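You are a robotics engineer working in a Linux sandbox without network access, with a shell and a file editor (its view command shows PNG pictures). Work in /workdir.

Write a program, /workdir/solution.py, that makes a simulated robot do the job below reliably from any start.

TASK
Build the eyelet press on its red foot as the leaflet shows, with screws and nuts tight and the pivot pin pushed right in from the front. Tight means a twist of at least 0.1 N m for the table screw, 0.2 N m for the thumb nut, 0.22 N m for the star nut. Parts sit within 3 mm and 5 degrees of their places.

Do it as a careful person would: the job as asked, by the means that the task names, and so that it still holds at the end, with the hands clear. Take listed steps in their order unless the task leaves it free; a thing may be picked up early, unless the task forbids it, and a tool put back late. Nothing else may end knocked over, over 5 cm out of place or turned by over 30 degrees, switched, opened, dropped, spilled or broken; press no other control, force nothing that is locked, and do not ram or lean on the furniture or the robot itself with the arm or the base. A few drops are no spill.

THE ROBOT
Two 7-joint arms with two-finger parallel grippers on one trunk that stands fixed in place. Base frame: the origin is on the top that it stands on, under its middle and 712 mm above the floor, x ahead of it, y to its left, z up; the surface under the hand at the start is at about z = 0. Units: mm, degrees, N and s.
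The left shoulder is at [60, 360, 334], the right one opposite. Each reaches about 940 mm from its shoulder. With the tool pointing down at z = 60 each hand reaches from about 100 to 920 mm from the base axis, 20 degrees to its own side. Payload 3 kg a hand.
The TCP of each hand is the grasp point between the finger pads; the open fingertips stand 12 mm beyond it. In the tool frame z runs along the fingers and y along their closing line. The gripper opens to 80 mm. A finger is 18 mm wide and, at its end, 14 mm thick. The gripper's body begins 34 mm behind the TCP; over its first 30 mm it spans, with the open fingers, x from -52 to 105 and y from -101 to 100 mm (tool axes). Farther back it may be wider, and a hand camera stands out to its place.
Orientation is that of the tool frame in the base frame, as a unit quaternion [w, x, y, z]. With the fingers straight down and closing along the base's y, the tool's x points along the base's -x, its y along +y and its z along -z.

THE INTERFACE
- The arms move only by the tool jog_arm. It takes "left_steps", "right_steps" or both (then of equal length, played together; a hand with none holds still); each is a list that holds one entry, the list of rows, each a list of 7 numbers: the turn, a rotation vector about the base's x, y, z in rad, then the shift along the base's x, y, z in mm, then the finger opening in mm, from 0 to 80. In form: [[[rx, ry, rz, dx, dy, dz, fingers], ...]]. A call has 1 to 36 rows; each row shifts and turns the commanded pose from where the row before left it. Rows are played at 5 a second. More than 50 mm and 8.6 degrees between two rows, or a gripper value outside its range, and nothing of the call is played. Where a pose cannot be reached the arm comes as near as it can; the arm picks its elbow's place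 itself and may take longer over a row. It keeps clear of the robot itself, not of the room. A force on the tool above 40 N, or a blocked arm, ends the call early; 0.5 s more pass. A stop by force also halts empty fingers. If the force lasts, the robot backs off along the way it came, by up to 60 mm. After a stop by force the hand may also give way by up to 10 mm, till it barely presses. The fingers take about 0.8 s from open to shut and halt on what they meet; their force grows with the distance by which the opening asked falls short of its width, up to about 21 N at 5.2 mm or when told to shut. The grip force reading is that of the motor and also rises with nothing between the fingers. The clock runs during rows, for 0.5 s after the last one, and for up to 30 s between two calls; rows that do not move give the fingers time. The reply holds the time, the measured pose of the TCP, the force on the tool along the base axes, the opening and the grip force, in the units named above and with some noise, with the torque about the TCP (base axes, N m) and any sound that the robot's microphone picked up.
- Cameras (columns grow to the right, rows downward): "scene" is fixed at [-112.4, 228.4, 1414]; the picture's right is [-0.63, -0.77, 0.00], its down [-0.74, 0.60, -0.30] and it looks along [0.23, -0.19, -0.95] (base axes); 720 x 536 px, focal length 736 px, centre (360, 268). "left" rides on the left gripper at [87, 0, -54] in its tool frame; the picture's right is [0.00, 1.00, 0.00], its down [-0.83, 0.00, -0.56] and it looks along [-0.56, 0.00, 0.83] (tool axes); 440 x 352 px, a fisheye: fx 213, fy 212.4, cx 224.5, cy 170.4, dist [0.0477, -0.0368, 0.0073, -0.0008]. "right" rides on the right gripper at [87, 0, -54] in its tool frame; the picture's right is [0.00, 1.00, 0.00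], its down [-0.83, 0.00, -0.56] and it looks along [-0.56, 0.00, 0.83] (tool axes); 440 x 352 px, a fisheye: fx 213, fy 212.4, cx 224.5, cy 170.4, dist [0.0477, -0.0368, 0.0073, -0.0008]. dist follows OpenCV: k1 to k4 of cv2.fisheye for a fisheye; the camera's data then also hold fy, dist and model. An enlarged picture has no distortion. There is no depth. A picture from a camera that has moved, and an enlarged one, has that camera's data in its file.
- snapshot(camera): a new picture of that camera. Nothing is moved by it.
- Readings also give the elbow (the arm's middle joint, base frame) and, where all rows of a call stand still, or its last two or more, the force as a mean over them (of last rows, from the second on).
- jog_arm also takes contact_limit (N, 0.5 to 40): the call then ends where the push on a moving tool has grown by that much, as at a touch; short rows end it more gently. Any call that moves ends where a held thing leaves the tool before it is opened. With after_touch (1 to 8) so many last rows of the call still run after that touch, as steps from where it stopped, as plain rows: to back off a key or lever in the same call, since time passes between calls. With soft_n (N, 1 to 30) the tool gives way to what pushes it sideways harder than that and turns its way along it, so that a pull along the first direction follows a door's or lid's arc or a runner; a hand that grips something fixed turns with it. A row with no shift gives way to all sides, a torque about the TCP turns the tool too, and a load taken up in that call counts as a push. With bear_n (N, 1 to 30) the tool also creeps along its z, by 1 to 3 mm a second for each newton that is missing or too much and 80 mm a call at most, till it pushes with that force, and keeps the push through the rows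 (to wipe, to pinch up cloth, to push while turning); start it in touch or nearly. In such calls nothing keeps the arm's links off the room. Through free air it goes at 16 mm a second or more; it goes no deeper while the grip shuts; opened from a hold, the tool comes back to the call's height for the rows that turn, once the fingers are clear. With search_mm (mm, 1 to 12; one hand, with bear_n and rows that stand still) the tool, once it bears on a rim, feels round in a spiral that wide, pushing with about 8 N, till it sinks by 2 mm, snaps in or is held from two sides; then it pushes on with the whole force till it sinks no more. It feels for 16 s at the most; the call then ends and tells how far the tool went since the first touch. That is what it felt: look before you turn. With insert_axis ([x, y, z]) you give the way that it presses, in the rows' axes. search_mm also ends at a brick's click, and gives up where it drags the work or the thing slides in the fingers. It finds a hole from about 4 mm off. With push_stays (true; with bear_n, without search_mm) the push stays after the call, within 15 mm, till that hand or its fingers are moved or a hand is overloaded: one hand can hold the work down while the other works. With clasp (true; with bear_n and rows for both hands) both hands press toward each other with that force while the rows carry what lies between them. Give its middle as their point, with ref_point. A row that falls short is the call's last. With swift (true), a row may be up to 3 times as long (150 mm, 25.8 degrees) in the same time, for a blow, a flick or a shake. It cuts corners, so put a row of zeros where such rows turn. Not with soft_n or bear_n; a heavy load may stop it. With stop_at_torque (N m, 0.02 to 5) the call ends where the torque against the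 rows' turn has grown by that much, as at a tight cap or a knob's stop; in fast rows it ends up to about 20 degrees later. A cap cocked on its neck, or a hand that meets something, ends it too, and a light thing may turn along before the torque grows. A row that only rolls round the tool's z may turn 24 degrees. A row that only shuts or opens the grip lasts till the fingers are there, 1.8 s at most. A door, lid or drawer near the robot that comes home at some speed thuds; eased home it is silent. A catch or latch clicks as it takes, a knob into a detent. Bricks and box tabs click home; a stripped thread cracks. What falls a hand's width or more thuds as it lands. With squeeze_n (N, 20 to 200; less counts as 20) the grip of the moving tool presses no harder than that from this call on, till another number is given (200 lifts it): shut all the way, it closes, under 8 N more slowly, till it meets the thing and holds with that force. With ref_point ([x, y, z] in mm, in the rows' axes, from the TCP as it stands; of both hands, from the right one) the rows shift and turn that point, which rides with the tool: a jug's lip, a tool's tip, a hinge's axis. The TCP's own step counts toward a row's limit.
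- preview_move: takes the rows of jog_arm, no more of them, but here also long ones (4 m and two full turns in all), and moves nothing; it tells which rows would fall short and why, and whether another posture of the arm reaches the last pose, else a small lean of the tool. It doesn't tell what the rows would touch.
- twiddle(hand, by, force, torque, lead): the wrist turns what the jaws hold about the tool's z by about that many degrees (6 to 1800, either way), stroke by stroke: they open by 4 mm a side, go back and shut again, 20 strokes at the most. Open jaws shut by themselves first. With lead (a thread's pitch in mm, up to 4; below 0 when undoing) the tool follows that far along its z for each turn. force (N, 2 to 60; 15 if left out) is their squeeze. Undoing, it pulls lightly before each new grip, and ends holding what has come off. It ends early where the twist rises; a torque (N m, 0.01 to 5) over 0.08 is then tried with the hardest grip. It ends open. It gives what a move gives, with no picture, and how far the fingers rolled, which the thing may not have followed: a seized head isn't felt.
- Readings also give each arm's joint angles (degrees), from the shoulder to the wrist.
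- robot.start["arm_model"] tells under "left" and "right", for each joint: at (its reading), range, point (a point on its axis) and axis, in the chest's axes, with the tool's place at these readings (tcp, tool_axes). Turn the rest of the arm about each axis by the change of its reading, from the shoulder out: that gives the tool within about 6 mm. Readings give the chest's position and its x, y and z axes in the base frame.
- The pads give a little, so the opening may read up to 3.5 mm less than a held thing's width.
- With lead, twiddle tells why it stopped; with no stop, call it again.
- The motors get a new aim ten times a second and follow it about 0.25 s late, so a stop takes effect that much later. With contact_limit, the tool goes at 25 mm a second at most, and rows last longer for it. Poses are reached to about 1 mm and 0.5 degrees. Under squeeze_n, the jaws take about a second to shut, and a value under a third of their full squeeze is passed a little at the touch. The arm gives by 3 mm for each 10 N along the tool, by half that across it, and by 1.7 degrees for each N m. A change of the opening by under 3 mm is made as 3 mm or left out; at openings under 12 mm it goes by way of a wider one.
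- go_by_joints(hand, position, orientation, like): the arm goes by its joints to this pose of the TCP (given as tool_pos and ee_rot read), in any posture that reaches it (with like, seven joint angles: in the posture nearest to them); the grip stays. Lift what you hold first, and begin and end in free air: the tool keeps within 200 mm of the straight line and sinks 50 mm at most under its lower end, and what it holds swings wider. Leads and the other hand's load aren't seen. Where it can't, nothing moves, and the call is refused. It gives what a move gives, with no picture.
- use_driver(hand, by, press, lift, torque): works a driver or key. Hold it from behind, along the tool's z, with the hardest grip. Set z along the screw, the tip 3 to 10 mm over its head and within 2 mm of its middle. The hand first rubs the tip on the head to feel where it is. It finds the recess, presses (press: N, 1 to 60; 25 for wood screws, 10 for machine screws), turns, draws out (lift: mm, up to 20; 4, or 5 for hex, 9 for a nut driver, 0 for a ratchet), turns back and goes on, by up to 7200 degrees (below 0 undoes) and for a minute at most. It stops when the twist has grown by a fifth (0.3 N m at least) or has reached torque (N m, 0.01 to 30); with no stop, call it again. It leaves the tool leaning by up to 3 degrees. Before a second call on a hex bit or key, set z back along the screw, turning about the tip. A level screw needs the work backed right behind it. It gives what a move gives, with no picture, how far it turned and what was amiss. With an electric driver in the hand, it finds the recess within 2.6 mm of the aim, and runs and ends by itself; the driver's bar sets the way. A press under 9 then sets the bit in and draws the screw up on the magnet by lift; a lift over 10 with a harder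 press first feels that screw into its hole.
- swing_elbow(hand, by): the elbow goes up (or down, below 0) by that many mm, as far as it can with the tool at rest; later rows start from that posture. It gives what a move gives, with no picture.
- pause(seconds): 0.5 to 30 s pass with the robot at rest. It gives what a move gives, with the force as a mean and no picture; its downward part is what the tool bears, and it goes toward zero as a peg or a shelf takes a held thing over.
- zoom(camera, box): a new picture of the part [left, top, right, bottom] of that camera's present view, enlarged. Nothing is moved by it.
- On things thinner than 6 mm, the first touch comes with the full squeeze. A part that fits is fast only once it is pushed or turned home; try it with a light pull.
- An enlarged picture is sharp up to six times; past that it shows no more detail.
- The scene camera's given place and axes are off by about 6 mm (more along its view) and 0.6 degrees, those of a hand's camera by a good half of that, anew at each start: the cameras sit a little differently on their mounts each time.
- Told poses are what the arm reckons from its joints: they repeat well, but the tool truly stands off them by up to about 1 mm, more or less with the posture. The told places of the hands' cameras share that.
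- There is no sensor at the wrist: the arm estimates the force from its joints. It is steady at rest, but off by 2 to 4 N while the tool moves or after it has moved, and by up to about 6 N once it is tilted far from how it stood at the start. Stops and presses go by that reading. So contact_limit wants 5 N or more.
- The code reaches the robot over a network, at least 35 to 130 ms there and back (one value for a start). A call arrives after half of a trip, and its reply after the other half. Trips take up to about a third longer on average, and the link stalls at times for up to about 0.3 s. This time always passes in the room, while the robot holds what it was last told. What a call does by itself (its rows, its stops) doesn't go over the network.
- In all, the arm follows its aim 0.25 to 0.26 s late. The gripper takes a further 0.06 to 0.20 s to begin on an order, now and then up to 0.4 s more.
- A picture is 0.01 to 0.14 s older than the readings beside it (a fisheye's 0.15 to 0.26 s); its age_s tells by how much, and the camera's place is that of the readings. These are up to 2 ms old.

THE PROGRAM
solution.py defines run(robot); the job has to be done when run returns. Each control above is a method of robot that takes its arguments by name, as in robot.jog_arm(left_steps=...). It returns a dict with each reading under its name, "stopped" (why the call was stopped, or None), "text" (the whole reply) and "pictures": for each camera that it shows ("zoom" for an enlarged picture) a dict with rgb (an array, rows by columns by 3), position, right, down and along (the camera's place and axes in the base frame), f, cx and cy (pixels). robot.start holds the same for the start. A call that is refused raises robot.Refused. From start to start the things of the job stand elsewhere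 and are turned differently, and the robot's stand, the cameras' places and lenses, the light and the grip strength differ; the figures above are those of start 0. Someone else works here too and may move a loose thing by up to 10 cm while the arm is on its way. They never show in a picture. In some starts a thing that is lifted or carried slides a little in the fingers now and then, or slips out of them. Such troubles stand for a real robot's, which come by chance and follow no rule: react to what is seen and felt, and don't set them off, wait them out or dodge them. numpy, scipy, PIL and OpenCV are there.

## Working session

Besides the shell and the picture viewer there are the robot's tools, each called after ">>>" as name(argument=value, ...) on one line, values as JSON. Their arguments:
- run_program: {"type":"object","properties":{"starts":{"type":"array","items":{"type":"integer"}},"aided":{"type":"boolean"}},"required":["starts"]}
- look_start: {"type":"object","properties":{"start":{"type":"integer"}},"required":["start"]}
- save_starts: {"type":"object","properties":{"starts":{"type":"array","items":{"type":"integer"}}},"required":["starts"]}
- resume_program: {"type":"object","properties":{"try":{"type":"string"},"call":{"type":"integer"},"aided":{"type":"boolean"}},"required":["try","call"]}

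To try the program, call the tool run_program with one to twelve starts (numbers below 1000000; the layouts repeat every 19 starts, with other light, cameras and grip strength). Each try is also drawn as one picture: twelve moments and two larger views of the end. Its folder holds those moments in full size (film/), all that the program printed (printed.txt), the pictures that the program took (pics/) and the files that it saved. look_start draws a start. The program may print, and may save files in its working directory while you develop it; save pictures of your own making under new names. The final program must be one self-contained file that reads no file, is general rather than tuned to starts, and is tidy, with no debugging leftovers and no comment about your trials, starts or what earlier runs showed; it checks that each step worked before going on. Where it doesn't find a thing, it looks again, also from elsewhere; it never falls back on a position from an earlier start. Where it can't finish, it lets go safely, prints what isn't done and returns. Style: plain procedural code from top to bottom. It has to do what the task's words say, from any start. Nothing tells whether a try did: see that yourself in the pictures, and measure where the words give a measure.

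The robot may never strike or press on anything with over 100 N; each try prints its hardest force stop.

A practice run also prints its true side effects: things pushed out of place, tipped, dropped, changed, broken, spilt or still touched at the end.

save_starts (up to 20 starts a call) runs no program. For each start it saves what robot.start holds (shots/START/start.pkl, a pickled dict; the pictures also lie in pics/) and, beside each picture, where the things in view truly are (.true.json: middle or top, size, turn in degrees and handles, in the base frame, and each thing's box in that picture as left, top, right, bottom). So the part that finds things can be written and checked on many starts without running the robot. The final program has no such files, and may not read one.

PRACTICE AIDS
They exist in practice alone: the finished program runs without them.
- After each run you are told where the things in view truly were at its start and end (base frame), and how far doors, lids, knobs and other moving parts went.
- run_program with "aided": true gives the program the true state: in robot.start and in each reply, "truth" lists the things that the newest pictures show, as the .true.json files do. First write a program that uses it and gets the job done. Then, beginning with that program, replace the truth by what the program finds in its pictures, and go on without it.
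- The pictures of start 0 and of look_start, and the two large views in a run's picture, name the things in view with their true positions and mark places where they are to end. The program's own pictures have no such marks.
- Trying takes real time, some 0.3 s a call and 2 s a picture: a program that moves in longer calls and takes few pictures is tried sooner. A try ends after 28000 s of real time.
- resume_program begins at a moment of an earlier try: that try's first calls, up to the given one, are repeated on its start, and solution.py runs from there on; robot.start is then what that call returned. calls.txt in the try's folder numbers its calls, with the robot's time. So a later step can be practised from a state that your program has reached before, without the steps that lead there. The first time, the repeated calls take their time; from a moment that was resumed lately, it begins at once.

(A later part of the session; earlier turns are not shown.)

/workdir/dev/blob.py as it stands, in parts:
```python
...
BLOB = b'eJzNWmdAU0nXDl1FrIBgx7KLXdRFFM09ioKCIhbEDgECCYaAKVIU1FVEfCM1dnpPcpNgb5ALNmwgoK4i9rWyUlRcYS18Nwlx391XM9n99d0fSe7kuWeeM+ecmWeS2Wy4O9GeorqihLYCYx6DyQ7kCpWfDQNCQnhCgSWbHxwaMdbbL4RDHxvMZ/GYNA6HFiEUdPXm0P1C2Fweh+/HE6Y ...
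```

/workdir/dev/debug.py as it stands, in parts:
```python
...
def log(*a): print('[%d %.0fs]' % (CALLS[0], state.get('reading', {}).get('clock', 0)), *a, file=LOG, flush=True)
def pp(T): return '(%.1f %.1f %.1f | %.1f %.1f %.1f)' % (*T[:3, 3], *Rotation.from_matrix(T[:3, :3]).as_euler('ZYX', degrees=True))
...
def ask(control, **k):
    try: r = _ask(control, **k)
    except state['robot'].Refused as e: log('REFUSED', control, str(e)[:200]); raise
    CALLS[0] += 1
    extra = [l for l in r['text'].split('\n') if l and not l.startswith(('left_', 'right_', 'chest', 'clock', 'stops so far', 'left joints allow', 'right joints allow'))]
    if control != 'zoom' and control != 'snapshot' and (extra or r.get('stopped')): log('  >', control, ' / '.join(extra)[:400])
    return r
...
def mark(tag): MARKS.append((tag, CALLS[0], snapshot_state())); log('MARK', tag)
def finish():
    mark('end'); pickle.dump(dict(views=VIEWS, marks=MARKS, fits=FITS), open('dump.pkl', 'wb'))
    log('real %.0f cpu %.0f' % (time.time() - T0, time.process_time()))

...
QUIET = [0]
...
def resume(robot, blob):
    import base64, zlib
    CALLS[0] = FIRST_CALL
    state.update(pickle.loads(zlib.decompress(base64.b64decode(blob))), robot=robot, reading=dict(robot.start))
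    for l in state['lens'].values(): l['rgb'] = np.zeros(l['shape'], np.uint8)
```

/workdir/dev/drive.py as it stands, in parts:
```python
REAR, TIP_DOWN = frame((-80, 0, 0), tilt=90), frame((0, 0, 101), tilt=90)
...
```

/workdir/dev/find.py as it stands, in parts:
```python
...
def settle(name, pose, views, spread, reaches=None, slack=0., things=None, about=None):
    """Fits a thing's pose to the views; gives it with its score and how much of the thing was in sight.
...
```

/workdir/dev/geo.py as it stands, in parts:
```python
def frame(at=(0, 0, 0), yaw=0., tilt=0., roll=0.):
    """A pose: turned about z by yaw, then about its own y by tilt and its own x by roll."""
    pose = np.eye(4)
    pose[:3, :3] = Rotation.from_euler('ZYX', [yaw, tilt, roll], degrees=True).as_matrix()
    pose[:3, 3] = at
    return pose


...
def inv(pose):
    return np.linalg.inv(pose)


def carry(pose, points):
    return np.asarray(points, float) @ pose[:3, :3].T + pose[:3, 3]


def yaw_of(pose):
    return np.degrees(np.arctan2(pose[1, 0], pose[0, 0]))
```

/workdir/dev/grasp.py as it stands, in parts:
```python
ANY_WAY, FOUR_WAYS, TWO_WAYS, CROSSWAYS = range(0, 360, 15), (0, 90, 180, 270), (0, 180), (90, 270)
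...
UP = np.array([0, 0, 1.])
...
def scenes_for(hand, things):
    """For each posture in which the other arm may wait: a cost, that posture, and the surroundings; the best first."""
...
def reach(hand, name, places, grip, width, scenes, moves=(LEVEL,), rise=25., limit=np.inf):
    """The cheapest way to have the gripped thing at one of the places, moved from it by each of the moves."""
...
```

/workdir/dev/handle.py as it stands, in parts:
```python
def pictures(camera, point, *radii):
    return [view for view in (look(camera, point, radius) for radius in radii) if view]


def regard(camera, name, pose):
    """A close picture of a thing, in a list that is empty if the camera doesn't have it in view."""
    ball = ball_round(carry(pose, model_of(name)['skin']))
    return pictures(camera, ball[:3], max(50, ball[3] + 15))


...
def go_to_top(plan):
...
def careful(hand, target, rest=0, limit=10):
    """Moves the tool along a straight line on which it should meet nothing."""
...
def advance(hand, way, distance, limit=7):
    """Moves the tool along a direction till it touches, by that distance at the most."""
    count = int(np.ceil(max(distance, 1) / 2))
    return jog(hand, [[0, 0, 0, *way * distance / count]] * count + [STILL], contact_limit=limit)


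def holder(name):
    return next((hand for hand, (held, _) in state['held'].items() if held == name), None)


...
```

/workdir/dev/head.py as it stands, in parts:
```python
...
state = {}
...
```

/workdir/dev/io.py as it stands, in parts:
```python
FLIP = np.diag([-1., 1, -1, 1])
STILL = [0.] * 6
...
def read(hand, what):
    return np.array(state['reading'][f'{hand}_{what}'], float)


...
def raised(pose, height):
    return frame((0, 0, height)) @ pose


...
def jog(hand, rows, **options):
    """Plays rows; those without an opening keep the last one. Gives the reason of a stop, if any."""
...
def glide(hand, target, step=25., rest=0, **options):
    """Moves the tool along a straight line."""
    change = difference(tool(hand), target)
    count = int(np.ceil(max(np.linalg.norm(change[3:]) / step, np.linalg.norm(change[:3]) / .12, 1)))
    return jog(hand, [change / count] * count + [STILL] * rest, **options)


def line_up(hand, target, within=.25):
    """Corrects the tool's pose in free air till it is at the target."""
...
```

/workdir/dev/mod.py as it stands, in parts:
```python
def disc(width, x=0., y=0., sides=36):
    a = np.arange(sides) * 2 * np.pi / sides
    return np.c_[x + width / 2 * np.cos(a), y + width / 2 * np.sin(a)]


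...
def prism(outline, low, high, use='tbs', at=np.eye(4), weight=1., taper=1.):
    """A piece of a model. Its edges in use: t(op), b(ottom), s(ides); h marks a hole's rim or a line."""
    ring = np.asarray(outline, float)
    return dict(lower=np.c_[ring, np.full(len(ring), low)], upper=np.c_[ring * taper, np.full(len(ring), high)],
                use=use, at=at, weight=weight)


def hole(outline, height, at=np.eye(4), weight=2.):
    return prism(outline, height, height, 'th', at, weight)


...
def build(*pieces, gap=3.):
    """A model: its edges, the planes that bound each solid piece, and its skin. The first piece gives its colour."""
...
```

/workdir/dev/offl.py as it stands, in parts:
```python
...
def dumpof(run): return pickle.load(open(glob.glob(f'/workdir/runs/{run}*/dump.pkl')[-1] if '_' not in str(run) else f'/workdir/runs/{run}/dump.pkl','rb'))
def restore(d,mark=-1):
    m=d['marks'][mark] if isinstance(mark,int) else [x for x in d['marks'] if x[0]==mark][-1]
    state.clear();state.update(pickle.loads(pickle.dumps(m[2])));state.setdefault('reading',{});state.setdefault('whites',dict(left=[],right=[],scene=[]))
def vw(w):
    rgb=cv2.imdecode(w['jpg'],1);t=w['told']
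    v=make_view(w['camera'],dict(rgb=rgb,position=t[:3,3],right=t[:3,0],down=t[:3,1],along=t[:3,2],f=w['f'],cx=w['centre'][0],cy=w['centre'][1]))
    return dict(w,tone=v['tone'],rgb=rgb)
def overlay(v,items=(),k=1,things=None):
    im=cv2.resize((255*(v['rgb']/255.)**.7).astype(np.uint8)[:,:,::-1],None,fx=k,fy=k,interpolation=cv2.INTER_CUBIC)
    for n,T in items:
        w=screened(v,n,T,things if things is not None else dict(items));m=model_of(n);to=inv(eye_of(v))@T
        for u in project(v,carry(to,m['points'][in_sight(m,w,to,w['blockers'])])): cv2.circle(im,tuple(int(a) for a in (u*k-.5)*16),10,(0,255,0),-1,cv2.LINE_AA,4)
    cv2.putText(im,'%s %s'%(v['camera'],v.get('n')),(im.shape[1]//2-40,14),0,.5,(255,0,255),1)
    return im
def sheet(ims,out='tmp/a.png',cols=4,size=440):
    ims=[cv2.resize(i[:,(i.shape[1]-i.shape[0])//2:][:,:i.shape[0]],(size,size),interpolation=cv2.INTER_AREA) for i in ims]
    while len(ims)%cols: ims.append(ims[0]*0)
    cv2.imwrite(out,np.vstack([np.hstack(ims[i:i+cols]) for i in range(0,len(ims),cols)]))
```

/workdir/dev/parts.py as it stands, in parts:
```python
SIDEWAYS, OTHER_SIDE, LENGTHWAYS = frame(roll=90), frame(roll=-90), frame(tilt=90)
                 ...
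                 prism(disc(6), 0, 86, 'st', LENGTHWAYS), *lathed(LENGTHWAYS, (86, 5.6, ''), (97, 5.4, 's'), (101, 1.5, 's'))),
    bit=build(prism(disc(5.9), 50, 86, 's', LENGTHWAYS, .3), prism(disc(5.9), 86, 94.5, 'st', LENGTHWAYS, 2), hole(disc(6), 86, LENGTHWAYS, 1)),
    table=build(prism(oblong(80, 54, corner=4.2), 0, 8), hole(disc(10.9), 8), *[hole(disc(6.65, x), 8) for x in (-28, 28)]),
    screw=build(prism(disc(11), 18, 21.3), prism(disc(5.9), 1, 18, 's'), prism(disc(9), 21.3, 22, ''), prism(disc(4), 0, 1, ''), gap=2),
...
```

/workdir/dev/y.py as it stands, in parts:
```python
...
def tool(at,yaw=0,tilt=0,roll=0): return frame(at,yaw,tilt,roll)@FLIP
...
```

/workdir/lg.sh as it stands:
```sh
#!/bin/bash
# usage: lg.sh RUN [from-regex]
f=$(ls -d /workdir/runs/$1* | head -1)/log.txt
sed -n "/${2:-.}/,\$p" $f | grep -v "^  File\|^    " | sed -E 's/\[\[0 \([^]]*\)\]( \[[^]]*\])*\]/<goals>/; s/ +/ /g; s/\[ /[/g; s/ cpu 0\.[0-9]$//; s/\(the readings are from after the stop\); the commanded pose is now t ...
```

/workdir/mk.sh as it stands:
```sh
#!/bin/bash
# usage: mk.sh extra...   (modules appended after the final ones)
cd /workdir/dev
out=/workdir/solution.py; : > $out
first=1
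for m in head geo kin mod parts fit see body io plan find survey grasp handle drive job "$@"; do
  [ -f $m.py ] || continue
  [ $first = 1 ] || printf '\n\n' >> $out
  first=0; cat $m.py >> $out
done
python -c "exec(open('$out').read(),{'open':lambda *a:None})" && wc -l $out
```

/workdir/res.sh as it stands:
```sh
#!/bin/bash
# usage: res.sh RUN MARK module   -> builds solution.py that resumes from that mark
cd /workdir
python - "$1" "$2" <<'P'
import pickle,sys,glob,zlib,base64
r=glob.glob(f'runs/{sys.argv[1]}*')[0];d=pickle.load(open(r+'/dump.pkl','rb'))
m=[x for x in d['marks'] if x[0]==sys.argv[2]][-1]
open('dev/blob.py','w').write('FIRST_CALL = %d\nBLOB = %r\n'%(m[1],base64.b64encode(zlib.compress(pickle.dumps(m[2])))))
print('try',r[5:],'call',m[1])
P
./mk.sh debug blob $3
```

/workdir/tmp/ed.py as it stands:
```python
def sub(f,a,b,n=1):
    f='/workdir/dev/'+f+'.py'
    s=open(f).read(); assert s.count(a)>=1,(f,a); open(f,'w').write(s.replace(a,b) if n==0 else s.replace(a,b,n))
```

View /workdir/tmp/a.png

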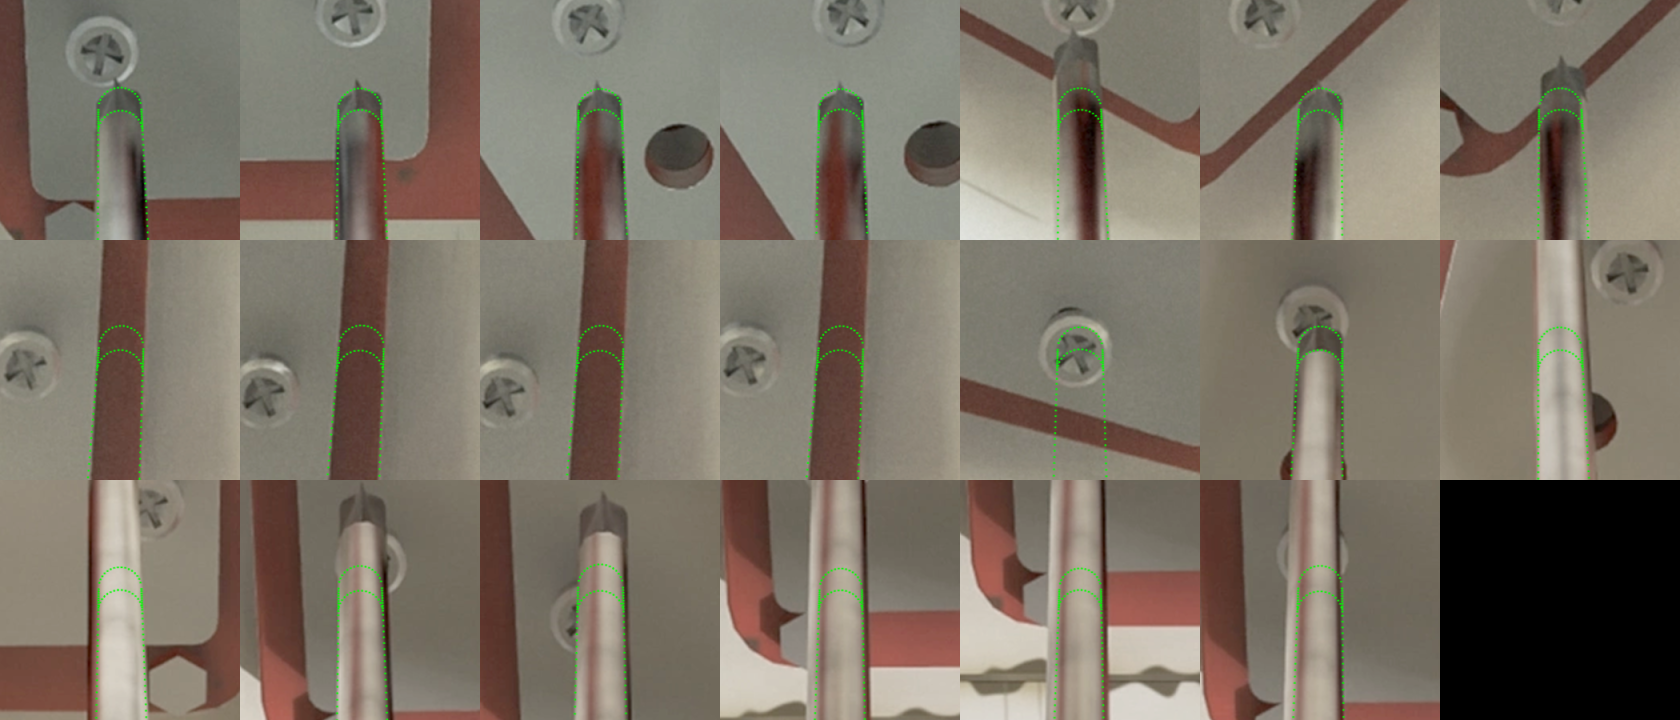

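```bash
cd /workdir && python - <<'E'
exec(open('tmp/ed.py').read())
sub('parts',"""    bit=build(prism(disc(5.9), 50, 86, 's', LENGTHWAYS, .3), prism(disc(5.9), 86, 94.5, 'st', LENGTHWAYS, 2), hole(disc(6), 86, LENGTHWAYS, 1)),
""","""    bit=build(prism(disc(5.9), 50, 86, 's', LENGTHWAYS, .3), prism(disc(5.9), 84, 86, 't', LENGTHWAYS, .5),
              prism(disc(5.9), 86, 95, 's', LENGTHWAYS), prism(disc(5.9), 93, 95, 't', LENGTHWAYS, 2)),
""")
E
cat > dev/e9.py <<'E'
def see_tip(hand):
    start, views, hold = tool(hand), [], state['held'][hand][1]
    for shift in disc(26, sides=5):
        glide(hand, start @ frame((*shift, 0)), contact_limit=10)
        views += pictures(hand, carry(tool(hand), (0, 0, 181)), 55)
    view = dict(views[-1], tone=np.mean([view['tone'] for view in views], axis=0), grain=views[-1]['grain'] / 2)
    straight = frame((0, 0, hold[2, 3]), tilt=-90)
    QUIET[0] += 1
    fits = [settle('bit', tool(hand) @ frame(tilt=tilt) @ straight, [view], (.3, .3, .1, 2, .7, .01), things={}, about=tool(hand)) for tilt in range(-10, 11)]
    QUIET[0] -= 1
    log('TIPS', views[-1]['n'], ' '.join('%.1f:%.2f' % (carry(inv(tool(hand)) @ f[0], (101, 0, 0))[0], f[1]) for f in fits))
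    pose, score, _ = max(fits, key=lambda f: f[1])
    state['held'][hand] = 'driver', inv(tool(hand)) @ pose
    log('TIP', carry(state['held'][hand][1], (101, 0, 0)), score)
    careful(hand, start, 2)

def rep(tag, hand): log(tag, pp(tool(hand) @ FLIP), read(hand, 'ft_force'), read(hand, 'ft_torque'), read(hand, 'width'), read(hand, 'joint angles').round())

def drive(name):
    hand = holder('driver')
    head = carry(state['things'][name], (0, 0, 22))
    state['held'][hand] = 'driver', frame((0, 0, state['held'][hand][1][2, 3]), tilt=-90)
    goals = [(0, frame(head + 6 * UP, yaw) @ TIP_DOWN) for yaw in ANY_WAY]
    plan = reach(hand, 'driver', goals, inv(state['held'][hand][1]), 33, scenes_for(hand, state['things']), [frame(roll=r) for r in (0, 45, 90, 135, 180)], 15)
    go_to_top(plan)
    see_tip(hand)
    careful(hand, plan['bend'], 2)
    seen = settle('foot', state['things']['foot'], regard(hand, 'foot', state['things']['foot']) + pictures(hand, head, 50), (1, .1, .01, .3))[0]
    tip = carry(state['held'][hand][1], (101, 0, 0))
    aim = carry(seen @ inv(state['things']['foot']), head + 3 * UP)
    level = frame(aim, yaw_of(tool(hand) @ FLIP)) @ FLIP
    line_up(hand, level @ frame(-tip))
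    pictures(hand, head, 20); rep('over', hand)
    advance(hand, -UP, 14, 6); rep('touch', hand); pictures(hand, head, 20)
    jog(hand, [[0, 0, -np.radians(10), 0, 0, 0]] * 9 + [STILL] * 3, bear_n=8); rep('seated', hand); pictures(hand, head, 20)
    d = (aim - tool(hand)[:3, 3]) * [1, 1, 0]
    jog(hand, [[0, 0, 0, *d / 5]] * 5 + [STILL] * 3, bear_n=8); rep('aligned', hand); pictures(hand, head, 20)
    jog(hand, [[0, 0, -np.radians(22.5), 0, 0, 0]] * 4 + [STILL] * 3, bear_n=10); rep('turned', hand)
    for k in range(16):
        z = tool(hand)[2, 3]
        jog(hand, [[0, 0, 0, 0, 0, 3]] * 2 + [STILL] * 2); rep(' lifted', hand)
        turn = (yaw_of(level @ FLIP) - yaw_of(tool(hand) @ FLIP) + 90) % 360 - 90
        d = (aim - tool(hand)[:3, 3]) * [1, 1, 0]
        jog(hand, [[0, 0, np.radians(turn) / 9, 0, 0, 0]] * 9 + [[0, 0, 0, *d], STILL, STILL]); rep(' back', hand); pictures(hand, head, 20)
        jog(hand, [[0, 0, 0, 0, 0, -2]] * 2 + [STILL] * 4, bear_n=10); rep(' in', hand)
        s = jog(hand, [[0, 0, -np.radians(18), 0, 0, 0]] * 10 + [STILL] * 3, bear_n=10, stop_at_torque=.4); rep('stroke %d %s' % (k, s), hand)
    reply = ask('use_driver', hand=hand, by=400, press=10, lift=4, torque=.35); rep('use', hand)
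    careful(hand, raised(tool(hand), 80), 2, 20)
    pictures(hand, head, 20)
    see_tip(hand)

def run(robot):
    try:
        resume(robot, BLOB)
        drive('screw1'); mark('drive screw1')
    except Exception: log(traceback.format_exc()); print('FAILED', traceback.format_exc()[-100:])
    finish()
E
./res.sh 027_start4 'passed driver' e9
```

```text
try 027_start4 call 284
1771 /workdir/solution.py
```

>>> resume_program(try="027_start4", call=284)

```text
start 4: the program ran to its end; ended at 650 s after 124 calls; force stops 0; side effects: ep driver is still touched; picture: runs/028_start4/film.png
truly, at the start (base frame, mm): press table middle [275.0, 195.0, 4.0], turned -60.0 degrees; eyelet anvil middle [207.0, -313.0, 17.0], turned 180.0 degrees; edge guide middle [178.0, 241.0, 9.0], turned 79.0 degrees; spacer tube middle [84.0, 202.0, 30.0], turned -122.0 degrees; press arm middle [410.0, 182.0, 39.0], turned -88.0 degrees; clamp collar middle [233.0, 330.0, 4.0], turned 92.0 degrees; return spring middle [265.0, 425.0, 13.0], turned -92.0 degrees; press ram middle [388.0, -269.0, 52.0], turned -89.0 degrees; press lever middle [403.0, -412.0, 11.0], turned 173.0 degrees; pivot pin middle [292.0, -268.0, 20.0], turned -89.0 degrees; table screw middle [387.0, -124.0, 19.0], turned -89.0 degrees; table screw middle [387.0, -167.0, 19.0], turned -89.0 degrees; thumb nut middle [166.0, -115.0, 8.0], turned -59.0 degrees; star nut middle [160.0, -180.0, 8.0], turned -79.0 degrees; desk fan vanes middle [414.0, 443.0, 265.0], turned to 0.0 degrees (shut 0.0, open 180.0); leaflet middle [573.0, -43.0, 133.0], turned -88.0 degrees
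truly, at the end (base frame, mm): press table middle [334.0, 64.0, 24.0], turned -89.0 degrees; eyelet anvil middle [207.0, -313.0, 17.0], turned 180.0 degrees; edge guide middle [178.0, 241.0, 9.0], turned 79.0 degrees; spacer tube middle [84.0, 202.0, 30.0], turned -122.0 degrees; press arm middle [410.0, 182.0, 39.0], turned -88.0 degrees; clamp collar middle [233.0, 330.0, 4.0], turned 92.0 degrees; return spring middle [265.0, 425.0, 13.0], turned -92.0 degrees; press ram middle [388.0, -269.0, 52.0], turned -89.0 degrees; press lever middle [403.0, -412.0, 11.0], turned 173.0 degrees; pivot pin middle [292.0, -268.0, 20.0], turned -89.0 degrees; table screw middle [334.0, 93.0, 25.0], turned 37.0 degrees; table screw middle [334.0, 37.0, 27.0], turned -120.0 degrees; thumb nut middle [166.0, -115.0, 8.0], turned -59.0 degrees; star nut middle [160.0, -180.0, 8.0], turned -79.0 degrees; cross screwdriver middle [328.0, 113.0, 202.0], turned 161.0 degrees; desk fan vanes middle [414.0, 443.0, 265.0], turned to 0.0 degrees (shut 0.0, open 180.0)
truly, parts that move: desk fan vanes turns from 0 (shut) to 180 (open) degrees: 0 at the start, 0 to 0 on the way, 0 at the end; desk fan speed dial turns from 0 (shut) to 120 (open) degrees: 0 at the start, 0 to 0 on the way, 0 at the end
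```

```bash
cd /workdir && W=170 ./lg.sh 028 | grep -v " back \| in (" | cut -d' ' -f2- | head -70
```

```text
422s] TIPS 4 -31.6:0.36 -27.4:0.32 -23.2:0.34 -21.4:0.45 -19.0:0.42 -15.3:0.47 -12.6:0.51 -9.2:0.39 -6.5:0.50 0.4:0.66 0.5:0.66 0.6:0.64 7.3:0.51 7.4:0.50 11.6:0.27 
422s] TIP [0.49 1.76 181.4 ] 0.6620194512534099
429s] fit foot [5, 6] d [-0.33 0.17 0.01] [0. -0. 0.07] score 0.60 sight 0.82
437s] over (334.6 91.9 222.0 | -0.1 0 -0.1) [-1.3 0.5 -1.4] [0.04 -0.17 0.11] 32.6 [43. -18. 1. 157. 1. 42. 44.]
438s] > jog_arm stopped in row 2 (left hand): the force on the tool changed by as much as was asked; the commanded pose now lies on the row's line, as far along as t
438s] touch (334.8 91.7 220.9 | 0 0.0 -0.1) [-1.8 1. -1.6] [0.17 -0.11 0.14] 32.6 [43. -18. 1. 157. 1. 42. 44.]
442s] seated (334.2 91.2 220.7 | -89.8 0.1 -0.4) [-4.4 -0.6 6.3] [0.11 0.25 0.1 ] 32.6 [55. -18. -11. 156. -5. 42. -42.]
444s] aligned (334.8 93.2 220.8 | -89.9 0.2 -0.3) [-3.9 -0.6 8.3] [-0.06 0.18 -0.13] 32.6 [54. -19. -11. 157. -5. 42. -42.]
446s] turned (335.4 93.1 220.4 | -179.7 0.1 0.2) [-5.2 2. 11.2] [-0.05 -0.11 0.13] 32.6 [66. -20. -24. 157. -12. 42. -127.]
448s] lifted (334.7 94.2 221.7 | 179.9 0.1 0.1) [-2.7 1.4 -0.6] [-0.06 -0.23 0.15] 32.6 [66. -20. -24. 157. -12. 42. -127.]
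456s] stroke 0 None (334.9 91.9 219.7 | -179.5 0.2 -0.5) [-2.4 1. 9.6] [0.2 -0.02 0.01] 32.6 [62. -19. -19. 156. -10. 42. -128.]
458s] lifted (334.6 93.1 220.2 | -179.7 0.2 -0.3) [-0.7 -0.8 -1.4] [0.22 0.15 0.07] 32.6 [62. -19. -19. 157. -10. 42. -128.]
466s] stroke 1 None (334.3 92.2 219.3 | 179.8 0.3 -0.3) [-2.1 0.9 9.1] [0.36 -0.02 0.1 ] 32.6 [60. -19. -16. 157. -8. 42. -130.]
468s] lifted (333.2 93.4 220.3 | 179.8 0.3 -0.3) [-1.9 0. -1.1] [0.04 0.02 0.06] 32.6 [60. -19. -16. 157. -8. 42. -130.]
476s] stroke 2 None (336.2 91.8 218.3 | -179.9 0.2 0) [-2. 0.6 10.1] [0.16 -0.02 0.26] 32.2 [55. -18. -12. 157. -6. 41. -131.]
477s] lifted (334.7 93.2 218.8 | -179.9 0.2 0) [-2.8 0. -2.1] [0.16 -0.26 0.09] 32.2 [55. -19. -12. 157. -6. 41. -131.]
486s] stroke 3 None (335.6 91.7 211.7 | -179.8 0.5 -0.2) [-0.6 0.4 9.5] [0.39 0.21 -0.06] 32.2 [52. -17. -8. 157. -4. 40. -132.]
487s] lifted (333.9 92.8 212.4 | -179.8 0.2 -0.2) [-0.6 0.5 -0.2] [0.07 0.14 -0.05] 32.2 [52. -18. -8. 157. -4. 40. -132.]
495s] stroke 4 None (336.2 92.3 209.3 | 179.7 0.3 0.2) [-3.3 -0.1 11.9] [0.17 -0.26 -0.05] 31.8 [50. -17. -6. 157. -3. 39. -134.]
497s] lifted (334.6 93.4 209.8 | 179.7 0.2 0) [-1.7 -0.9 -1.1] [0.07 -0.1 0.22] 31.4 [50. -17. -6. 158. -3. 39. -134.]
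507s] stroke 5 None (334.6 94.2 208.2 | -179.7 -0.2 -0.7) [-2.8 1.8 10.6] [0.7 0.03 -0.15] 31.4 [48. -17. -5. 157. -3. 40. -134.]
509s] lifted (334.5 93.7 209.9 | -179.7 0.3 -0.3) [-1.8 -0.7 -0.5] [0.43 -0.25 0.06] 31.4 [48. -17. -4. 158. -3. 40. -133.]
517s] stroke 6 None (335.0 91.3 207.9 | 179.8 0.5 0.9) [-2. -1.6 10.4] [-0.62 -0.01 0.12] 31.4 [48. -17. -4. 158. -1. 38. -135.]
518s] lifted (333.5 93.3 207.7 | 179.8 0.1 0) [-3.3 -0.2 0.6] [-0.06 -0.45 0.05] 31.4 [47. -17. -3. 158. -2. 39. -135.]
527s] stroke 7 None (336.0 90.9 207.6 | 179.9 0.6 1.6) [-0.6 -3.2 8.9] [-0.85 0.08 0.2 ] 31.4 [47. -17. -3. 158. -0. 37. -136.]
529s] lifted (334.8 91.7 207.6 | -180.0 0.3 1.3) [0. -3.9 0.7] [-0.46 0.21 0.1 ] 31.4 [47. -17. -3. 158. -0. 38. -136.]
537s] stroke 8 None (335.8 93.3 207.3 | -179.9 0.6 0.1) [-2. 1.4 12. ] [0.04 -0.31 -0.01] 31.4 [46. -17. -2. 158. -2. 38. -135.]
538s] lifted (334.3 93.9 207.4 | -179.9 0.7 0.3) [-1.3 -2.7 -2.5] [0.07 -0.51 0. ] 31.4 [46. -17. -2. 158. -1. 38. -135.]
548s] stroke 9 None (334.2 93.6 207.2 | 180.0 0.3 -0.8) [-4.3 3.2 10.4] [0.79 -0.33 0.16] 31.4 [46. -16. -2. 157. -2. 40. -134.]
550s] lifted (333.5 94.1 208.9 | 180.0 0.2 -0.3) [-1.8 0.8 -1.4] [0.24 -0.13 -0.01] 31.4 [46. -17. -2. 158. -1. 39. -135.]
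559s] stroke 10 None (334.6 93.0 206.8 | 179.9 -0.2 -0.8) [-2.8 0.7 10.4] [0.48 0.32 0.01] 31.4 [45. -16. -1. 157. -1. 40. -135.]
560s] lifted (334.1 93.9 208.4 | 179.9 0.1 -0.5) [-0.5 0. -2.4] [0.37 0.26 -0.06] 31.4 [45. -17. -1. 157. -1. 40. -135.]
568s] stroke 11 None (335.9 90.9 206.6 | -179.8 0.2 0.9) [-2.1 0.7 9.5] [-0.39 0.03 0.05] 31.4 [45. -16. -1. 158. 0. 38. -136.]
570s] lifted (334.9 92.9 207.9 | -179.7 0.3 0) [-2.5 0.3 -1.6] [0.17 -0.03 0.15] 31.4 [45. -17. -0. 158. -1. 39. -135.]
578s] stroke 12 None (335.9 90.7 206.3 | 179.7 0.8 1.3) [-1.7 -3.1 11.5] [-0.64 -0.24 -0.02] 31.4 [45. -17. -1. 158. 0. 37. -136.]
580s] lifted (333.6 92.8 206.3 | 179.7 0 0.0) [-3.4 0.3 -1.5] [-0.12 -0.09 -0.03] 31.4 [45. -17. -1. 158. -0. 39. -136.]
588s] stroke 13 None (336.4 92.2 206.2 | -179.9 0.9 1.0) [-1.2 -2.3 10.2] [-0.28 -0.43 0.25] 31.4 [45. -17. -1. 158. -0. 37. -136.]
589s] lifted (335.4 92.4 206.3 | -179.9 0.8 1.0) [-0.2 -3.5 -2.6] [-0.47 -0.52 0.12] 31.4 [45. -17. -1. 158. -0. 37. -136.]
598s] stroke 14 None (333.7 95.0 205.9 | -179.9 0.3 -0.7) [-2. 3. 9.4] [0.6 -0.07 -0.01] 31.4 [45. -17. -1. 158. -1. 39. -135.]
599s] lifted (333.3 94.7 206.9 | -179.9 0.5 0) [-0.8 0.2 -1.8] [0.31 -0.14 -0.03] 31.4 [45. -17. -1. 158. -1. 39. -135.]
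608s] stroke 15 None (334.6 93.1 204.8 | 179.8 -0.2 -0.8) [-3.7 1.9 9.9] [0.71 0.42 0.06] 31.4 [44. -16. -0. 157. -1. 40. -135.]
637s] > use_driver turned: 172.0 / stopped: the bit has left its recess
637s] use (329.7 113.1 196.9 | 140.5 2.1 2.5) [-0.3 0.9 0.7] [0.08 0.25 -0.04] 31.4 [52. -19. -11. 162. -2. 34. -177.]
648s] TIPS 32 -30.6:0.54 -27.6:0.38 -25.4:0.46 -21.9:0.48 -18.9:0.38 -17.2:0.48 -12.4:0.51 -10.6:0.48 -6.8:0.49 -1.7:0.51 -1.7:0.51 -1.5:0.51 5.6:0.22 9.7:0.35 16.4:
648s] TIP [-30.62 -6.02 178.7 ] 0.5435867966182066
650s] MARK drive screw1
650s] MARK end
650s] real 568 cpu 4
```

```bash
cd /workdir && cat > tmp/sh.py <<'E'
exec(open('dev/offl.py').read())
r=glob.glob(f'runs/{sys.argv[1]}*')[0][5:];d=dumpof(r);restore(d)
ns=[n for a in sys.argv[2:] for n in (range(int(a.split('-')[0]),int(a.split('-')[1])+1) if '-' in a else [int(a)])]
sheet([overlay(vw(d['views'][n]),[],1) for n in ns],cols=int(os.environ.get('C',6)),size=int(os.environ.get('S',280)))
E
python tmp/sh.py 028 4 7-17; W=170 ./lg.sh 028 | grep " back \| in (" | cut -d' ' -f2- | head -8
```

```text
451s] back (333.7 92.9 221.8 | 0.1 0.2 -0.3) [-3. -0.5 0.5] [0.22 -0.23 0.09] 32.6 [39. -19. 6. 157. 3. 42. 42.]
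453s] in (335.7 91.9 220.3 | 0.1 -0.1 -0.5) [-2.1 0.9 10. ] [-0.06 -0.15 0.02] 32.6 [39. -18. 6. 157. 3. 41. 42.]
461s] back (334.2 93.3 220.4 | -0.2 0.1 0) [-2.6 -0.8 -1.9] [0.21 -0.05 0.12] 32.6 [35. -19. 9. 157. 4. 42. 41.]
463s] in (335.4 92.2 219.7 | -0.2 -0.2 -0.2) [-0.7 -0.7 8. ] [-0.04 -0.01 0.06] 32.6 [35. -18. 9. 157. 4. 41. 41.]
470s] back (334.5 92.8 220.3 | 0.2 0.1 0.2) [-2.6 0.2 -0.9] [0.1 0.06 0.03] 32.6 [31. -19. 14. 157. 7. 42. 40.]
472s] in (336.1 91.8 219.1 | 0.2 -0.2 0) [-1.2 0.5 8.4] [0.01 0.02 0.26] 32.6 [31. -18. 14. 157. 7. 41. 40.]
480s] back (334.7 92.6 218.7 | -0.2 0.2 0.1) [-1.1 0.4 -0.3] [0.15 0.14 0.19] 32.2 [28. -19. 18. 157. 8. 42. 38.]
482s] in (335.6 92.2 212.1 | -0.3 0 0.0) [-0.6 0.4 8.9] [0.06 -0.05 0.13] 32.2 [28. -18. 18. 157. 8. 40. 38.]
```

View /workdir/tmp/a.png

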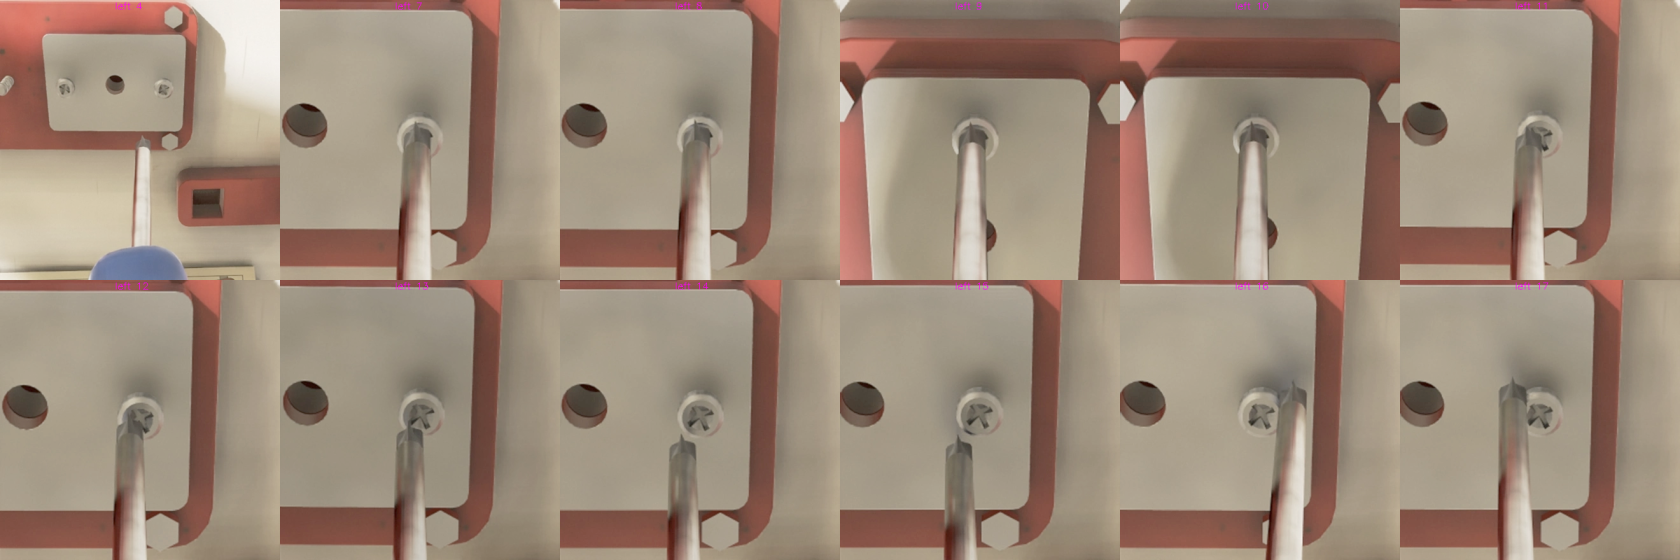

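```bash
cd /workdir && python - <<'E'
s=open('dev/e9.py').read()
a=s.index('def drive(name)')
s=s[:a]+'''def tip_over(hand, point):
    """Sets the tool upright with the driver's tip at a point of the foot, as the hand's camera sees the foot."""
    foot = state['things']['foot']
    seen = settle('foot', foot, regard(hand, 'foot', foot) + pictures(hand, carry(foot, point), 50), (1, .1, .01, .3))[0]
    tip = carry(state['held'][hand][1], (101, 0, 0))
    target = frame(carry(seen, point), yaw_of(tool(hand) @ FLIP)) @ FLIP @ frame(-tip)
    careful(hand, target)
    line_up(hand, target, .5)


def straighten(hand):
    start, tip = tool(hand), carry(state['held'][hand][1], (101, 0, 0))
    tip_over(hand, (0, 0, 40))
    advance(hand, -UP, 50, 7); rep('bottom', hand)
    state['held'][hand][1][2, 3] += tool(hand)[2, 3] - tip[2]
    if abs(tip[0]) > 2:
        jog(hand, [[0, 0, 0, 0, 0, 2]] * 3)
        glide(hand, tool(hand) @ frame((tip[0] + 2.5 * np.sign(tip[0]), 0, 0)), 2, 3); rep('pushed', hand)
        glide(hand, tool(hand) @ frame((-2.5 * np.sign(tip[0]), 0, 0)), 2, 1)
    careful(hand, raised(tool(hand), 50), limit=20)
    careful(hand, start, 2)
    see_tip(hand)


def drive(name):
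    hand = holder('driver')
    for k in range(5):
        head = carry(state['things'][name], (0, 0, 22))
        straight = frame((0, 0, state['held'][hand][1][2, 3]), tilt=-90)
        goals = [(0, frame(head + 6 * UP, yaw) @ TIP_DOWN) for yaw in ANY_WAY]
        plan = reach(hand, 'driver', goals, inv(straight), 33, scenes_for(hand, state['things']), [frame(roll=r) for r in (0, 45, 90, 135, 180)], 15)
        go_to_top(plan)
        see_tip(hand)
        if k == 0 or abs(carry(state['held'][hand][1], (101, 0, 0))[0]) > 4:
            straighten(hand)
        careful(hand, plan['bend'], 2)
        tip_over(hand, carry(inv(state['things']['foot']), head + 5 * UP))
        pictures(hand, head, 20); rep('over', hand)
        reply = ask('use_driver', hand=hand, by=3000, press=10, lift=4, torque=.35); rep('use', hand)
        pictures(hand, head, 20)
        height = max(state['things'][name][2, 3] - reply['turned'] / 360, 10)
        state['things'][name] = raised(state['things'][name], height - state['things'][name][2, 3])
        careful(hand, raised(tool(hand), 70), 2, 20)
        if 'twist' in (reply['stopped'] or ''):
            return

def run(robot):
    try:
        resume(robot, BLOB)
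        drive('screw1'); mark('drive screw1')
        drive('screw2'); mark('drive screw2')
    except Exception: log(traceback.format_exc()); print('FAILED', traceback.format_exc()[-100:])
    finish()
'''
open('dev/e9.py','w').write(s)
E
./res.sh 027_start4 'passed driver' e9
```

```text
try 027_start4 call 284
1785 /workdir/solution.py
```

>>> resume_program(try="027_start4", call=284)

```text
start 4: the program ran to its end; ended at 1616 s after 476 calls; force stops 0; side effects: ep driver is still touched; picture: runs/029_start4/film.png
truly, at the start (base frame, mm): press table middle [275.0, 195.0, 4.0], turned -60.0 degrees; eyelet anvil middle [207.0, -313.0, 17.0], turned 180.0 degrees; edge guide middle [178.0, 241.0, 9.0], turned 79.0 degrees; spacer tube middle [84.0, 202.0, 30.0], turned -122.0 degrees; press arm middle [410.0, 182.0, 39.0], turned -88.0 degrees; clamp collar middle [233.0, 330.0, 4.0], turned 92.0 degrees; return spring middle [265.0, 425.0, 13.0], turned -92.0 degrees; press ram middle [388.0, -269.0, 52.0], turned -89.0 degrees; press lever middle [403.0, -412.0, 11.0], turned 173.0 degrees; pivot pin middle [292.0, -268.0, 20.0], turned -89.0 degrees; table screw middle [387.0, -124.0, 19.0], turned -89.0 degrees; table screw middle [387.0, -167.0, 19.0], turned -89.0 degrees; thumb nut middle [166.0, -115.0, 8.0], turned -59.0 degrees; star nut middle [160.0, -180.0, 8.0], turned -79.0 degrees; desk fan vanes middle [414.0, 443.0, 265.0], turned to 0.0 degrees (shut 0.0, open 180.0); leaflet middle [573.0, -43.0, 133.0], turned -88.0 degrees
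truly, at the end (base frame, mm): press table middle [335.0, 65.0, 24.0], turned -90.0 degrees; eyelet anvil middle [207.0, -313.0, 17.0], turned 180.0 degrees; edge guide middle [178.0, 241.0, 9.0], turned 79.0 degrees; spacer tube middle [84.0, 202.0, 30.0], turned -122.0 degrees; press arm middle [410.0, 182.0, 39.0], turned -88.0 degrees; press ram middle [388.0, -269.0, 52.0], turned -89.0 degrees; press lever middle [403.0, -412.0, 11.0], turned 173.0 degrees; pivot pin middle [292.0, -268.0, 20.0], turned -89.0 degrees; table screw middle [334.0, 93.0, 26.0], turned -118.0 degrees; table screw middle [334.0, 37.0, 27.0], turned -120.0 degrees; thumb nut middle [166.0, -115.0, 8.0], turned -59.0 degrees; star nut middle [160.0, -180.0, 8.0], turned -79.0 degrees; cross screwdriver middle [336.0, 42.0, 200.0], turned 143.0 degrees; leaflet middle [573.0, -43.0, 133.0], turned -88.0 degrees; parts holder middle [336.0, -198.0, 18.0], turned -89.0 degrees; desk fan plug middle [685.0, 230.0, 160.0], turned -90.0 degrees
truly, parts that move: desk fan vanes turns from 0 (shut) to 180 (open) degrees: 0 at the start, 0 to 0 on the way, 0 at the end
```

```bash
cd /workdir && W=170 ./lg.sh 029 | grep -v "TIPS\|fit foot" | cut -d' ' -f2- | head -70
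```

```text
422s] TIP [0.1 1.1 181.41] 0.6864641124610525
438s] > jog_arm stopped in row 22 (left hand): the force on the tool changed by as much as was asked; the commanded pose now lies on the row's line, as far along as 
438s] bottom (334.7 63.7 183.0 | 0 0.1 0) [-3.4 -0.3 -0.2] [0.23 -0.36 0.15] 32.6 [44. -9. 4. 155. 1. 35. 46.]
452s] TIP [-2.34 0.86 182.98] 0.7323711764127611
464s] over (332.1 92.5 226.3 | 0.1 0 -0.1) [-2.1 2.9 0.4] [-0.16 -0.29 0.27] 32.6 [42. -20. 2. 157. 1. 43. 44.]
490s] > use_driver turned: 202.0 / stopped: the bit has left its recess
490s] use (328.8 89.7 210.5 | 107.1 -0.8 -2.1) [-3.3 -0.8 1. ] [0.06 -0.06 0.19] 32.6 [74. -20. -30. 157. -18. 41. -194.]
510s] TIP [-13.07 2.07 182.51] 0.5455972143616856
530s] > jog_arm stopped in row 23 (left hand): the force on the tool changed by as much as was asked; the commanded pose now lies on the row's line, as far along as 
530s] bottom (322.5 63.8 182.6 | 0.2 0.3 -0.2) [-1.4 -0.3 0. ] [0.17 -0.1 0.25] 32.6 [45. -11. 4. 156. 2. 34. 47.]
534s] pushed (338.1 64.0 188.8 | 0.2 0.5 -0.2) [-2.9 -0.7 -1.1] [-0.07 -0.34 0.01] 32.2 [44. -10. 3. 154. 2. 36. 46.]
549s] TIP [-3.67 4.2 182.78] 0.6817299483217863
564s] over (331.4 88.7 225.6 | 0.3 0.5 0.3) [-2.9 -1.2 -0.9] [0.1 -0.24 -0.13] 32.2 [43. -19. 2. 156. 1. 43. 44.]
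594s] > use_driver turned: 241.0 / stopped: the bit has found no recess
594s] use (333.4 89.7 209.4 | 140.2 0.6 -1.3) [-2.3 -0.8 -2.4] [0.07 -0.05 -0.1 ] 31.4 [62. -18. -18. 157. -10. 39. -167.]
614s] TIP [-30.93 0.37 180.19] 0.5191954663853956
626s] > jog_arm stopped in row 9 (left hand): the force on the tool changed by as much as was asked; the commanded pose now lies on the row's line, as far along as t
626s] bottom (303.7 64.6 209.2 | 0.6 -0.1 0) [-4.2 2.1 -1.1] [-0.13 -0.23 -0.03] 31.4 [45. -17. 6. 158. 3. 39. 49.]
632s] pushed (337.0 64.7 215.7 | 0.6 -0.1 -0.1) [-3.4 0.5 -2.1] [0.1 -0.1 -0.13] 31.4 [43. -14. 4. 153. 2. 40. 46.]
646s] TIP [-25.5 1.25 209.1 ] 0.5375257978878692
660s] over (308.8 92.4 251.2 | 0.2 0 -0.2) [-2. 0.5 -1.3] [-0.05 -0.15 -0.05] 31.4 [43. -26. 4. 158. 2. 48. 45.]
723s] > use_driver turned: 0 / stopped: the bit has found no recess
723s] use (316.6 95.5 209.4 | -87.0 2.7 -1.0) [-1.9 0.3 0. ] [0.11 0.16 -0.2 ] 31.4 [49. -18. -2. 158. -3. 43. -39.]
738s] TIP [-24.2 1.71 208.44] 0.756746463382319
753s] > jog_arm stopped in row 23 (left hand): the force on the tool changed by as much as was asked; the commanded pose now lies on the row's line, as far along as 
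753s] bottom (310.8 69.5 209.1 | -14.8 0 0.1) [-3.1 -1.2 -1.6] [0.36 -0.35 0.02] 31.4 [36. -17. 14. 157. 6. 40. 30.]
758s] pushed (335.5 63.1 215.1 | -14.8 0.1 0.1) [-3.2 0.9 -3.4] [-0.21 -0.21 0.04] 31.4 [34. -14. 13. 153. 5. 41. 29.]
773s] TIP [-23.45 1.76 208.46] 0.7968598119678652
789s] over (310.6 99.0 249.8 | -14.8 -0.2 -0.3) [-1.5 -0.1 -2. ] [0.05 0.23 0.02] 31.4 [34. -27. 12. 159. 8. 48. 26.]
852s] > use_driver turned: 0 / stopped: the bit has found no recess
852s] use (316.0 97.2 209.3 | -94.1 1.5 -0.9) [-1.1 -0.4 -0.9] [0.35 -0.01 -0.02] 31.4 [41. -19. 5. 159. 2. 42. -50.]
869s] TIP [-25.39 1.26 207.54] 0.5395227147601093
889s] > jog_arm stopped in row 22 (left hand): the force on the tool changed by as much as was asked; the commanded pose now lies on the row's line, as far along as 
889s] bottom (318.5 45.5 209.2 | 45.2 -0.1 0.2) [-2.8 0.1 0.1] [0.16 0.08 -0.02] 31.4 [34. -13. 17. 153. 6. 40. 91.]
894s] pushed (337.3 65.7 215.2 | 45.2 0 0.1) [-3.8 0.6 -2. ] [0.03 -0.34 0.04] 31.4 [32. -14. 15. 153. 6. 41. 88.]
909s] TIP [-25.35 1.02 208.41] 0.5362128720041647
919s] over (317.1 74.7 250.2 | 45.2 0 0.0) [-1.8 1.6 -1.3] [-0.27 0.07 0.04] 31.4 [33. -23. 15. 155. 8. 48. 87.]
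982s] > use_driver turned: 0 / stopped: the bit has found no recess
982s] use (320.6 80.9 209.2 | -42.8 2.0 -1.5) [-2.4 1.1 -1.8] [0.08 -0.29 -0.08] 31.4 [39. -16. 8. 156. 6. 42. -1.]
986s] MARK drive screw1
996s] TIP [-37.08 1.06 205.84] 0.4400103391073696
1011s] > jog_arm stopped in row 25 (left hand): the force on the tool changed by as much as was asked; the commanded pose now lies on the row's line, as far along as
1011s] bottom (296.7 63.8 200.8 | 0.3 -0.1 0) [-2.2 -1.2 -2.5] [0.21 0.07 0.16] 31.4 [45. -16. 7. 158. 3. 38. 50.]
1018s] pushed (337.1 64.2 207.8 | 0.3 -0.1 0) [-3.3 0. -1.7] [0.02 -0.02 -0.19] 31.4 [42. -13. 5. 154. 2. 39. 46.]
1033s] TIP [11.85 1.45 202.04] 0.7293044698838842
1045s] over (346.2 36.0 244.6 | 0.3 -0.2 0) [-4. -1.9 -1.5] [0.23 -0.22 0.14] 31.4 [40. -13. 8. 147. 2. 46. 47.]
1108s] > use_driver turned: 0 / stopped: the bit has found no recess
1108s] use (325.9 40.0 208.8 | -74.3 -8.3 -1.1) [-2.7 -0.1 -1.3] [0.04 -0.18 0.04] 31.4 [48. -14. 2. 156. 10. 30. -33.]
1123s] TIP [16.48 1.47 201.55] 0.7259451236328053
1138s] > jog_arm stopped in row 20 (left hand): the force on the tool changed by as much as was asked; the commanded pose now lies on the row's line, as far along as
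1138s] bottom (351.0 63.7 206.8 | 0.2 0 0.1) [-1.3 -0.3 0.2] [0.19 -0.1 -0.08] 31.4 [45. -11. 1. 152. 0. 39. 46.]
1143s] pushed (331.7 64.7 212.9 | 0.2 0 0.1) [-2. 0.1 -3.3] [0.36 0. -0.16] 31.4 [46. -14. 2. 154. 1. 40. 47.]
1158s] TIP [15.36 1.08 206.56] 0.7198099618263762
1166s] over (349.7 36.0 250.1 | -0.1 0 -0.1) [-3.2 -0.3 -3.9] [-0.02 -0.11 -0.07] 31.4 [44. -13. 5. 146. 2. 47. 47.]
1229s] > use_driver turned: 0 / stopped: the bit has found no recess
1229s] use (325.7 37.7 208.8 | -82.9 -9.6 -0.6) [-2.7 -0.3 0.1] [0.21 -0.05 -0.01] 31.4 [52. -13. -3. 156. 10. 30. -42.]
1244s] TIP [19.37 0.9 205.93] 0.7230438108613928
1264s] > jog_arm stopped in row 23 (left hand): the force on the tool changed by as much as was asked; the commanded pose now lies on the row's line, as far along as
1264s] bottom (354.7 65.0 205.8 | 0.2 0.2 -0.1) [-2.1 -0.6 0.8] [0.11 0.07 0. ] 31.4 [42. -10. 3. 152. 1. 39. 44.]
1268s] pushed (333.0 65.7 211.4 | 0.1 0.2 0) [-0.5 0. -2.9] [0.14 0.26 -0.05] 31.4 [43. -14. 4. 154. 2. 40. 46.]
1284s] TIP [19.35 1.33 205.33] 0.7208197512793709
1300s] over (353.8 36.3 248.5 | 0 0.1 0) [-1.1 0.3 0.4] [-0.01 0.02 -0.17] 31.4 [41. -12. 7. 146. 2. 47. 46.]
1363s] > use_driver turned: 0 / stopped: the bit has found no recess
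1363s] use (327.2 41.4 208.4 | -87.4 -10.0 -0.9) [-3.6 1. -0.4] [0.11 -0.2 -0.07] 31.4 [52. -14. -3. 156. 12. 30. -49.]
1378s] TIP [22.62 0.11 204.52] 0.6804718960301843
1393s] > jog_arm stopped in row 22 (left hand): the force on the tool changed by as much as was asked; the commanded pose now lies on the row's line, as far along as
1393s] bottom (357.2 65.1 205.6 | 0.2 -0.1 0.1) [-2.3 1.3 1.1] [0.18 -0.04 0. ] 31.4 [43. -10. 2. 151. 0. 39. 45.]
1398s] pushed (332.3 65.8 211.5 | 0.2 -0.1 0.1) [-2.6 -0.3 -1. ] [0.16 -0.07 0. ] 31.4 [44. -14. 4. 154. 1. 40. 46.]
1413s] TIP [22.74 0.27 204.95] 0.676290336416903
1422s] over (356.4 36.9 247.7 | -0.3 -0.2 0) [-1.5 1.1 -2.6] [-0.19 0.09 -0.11] 31.4 [41. -12. 6. 146. 2. 46. 46.]
```

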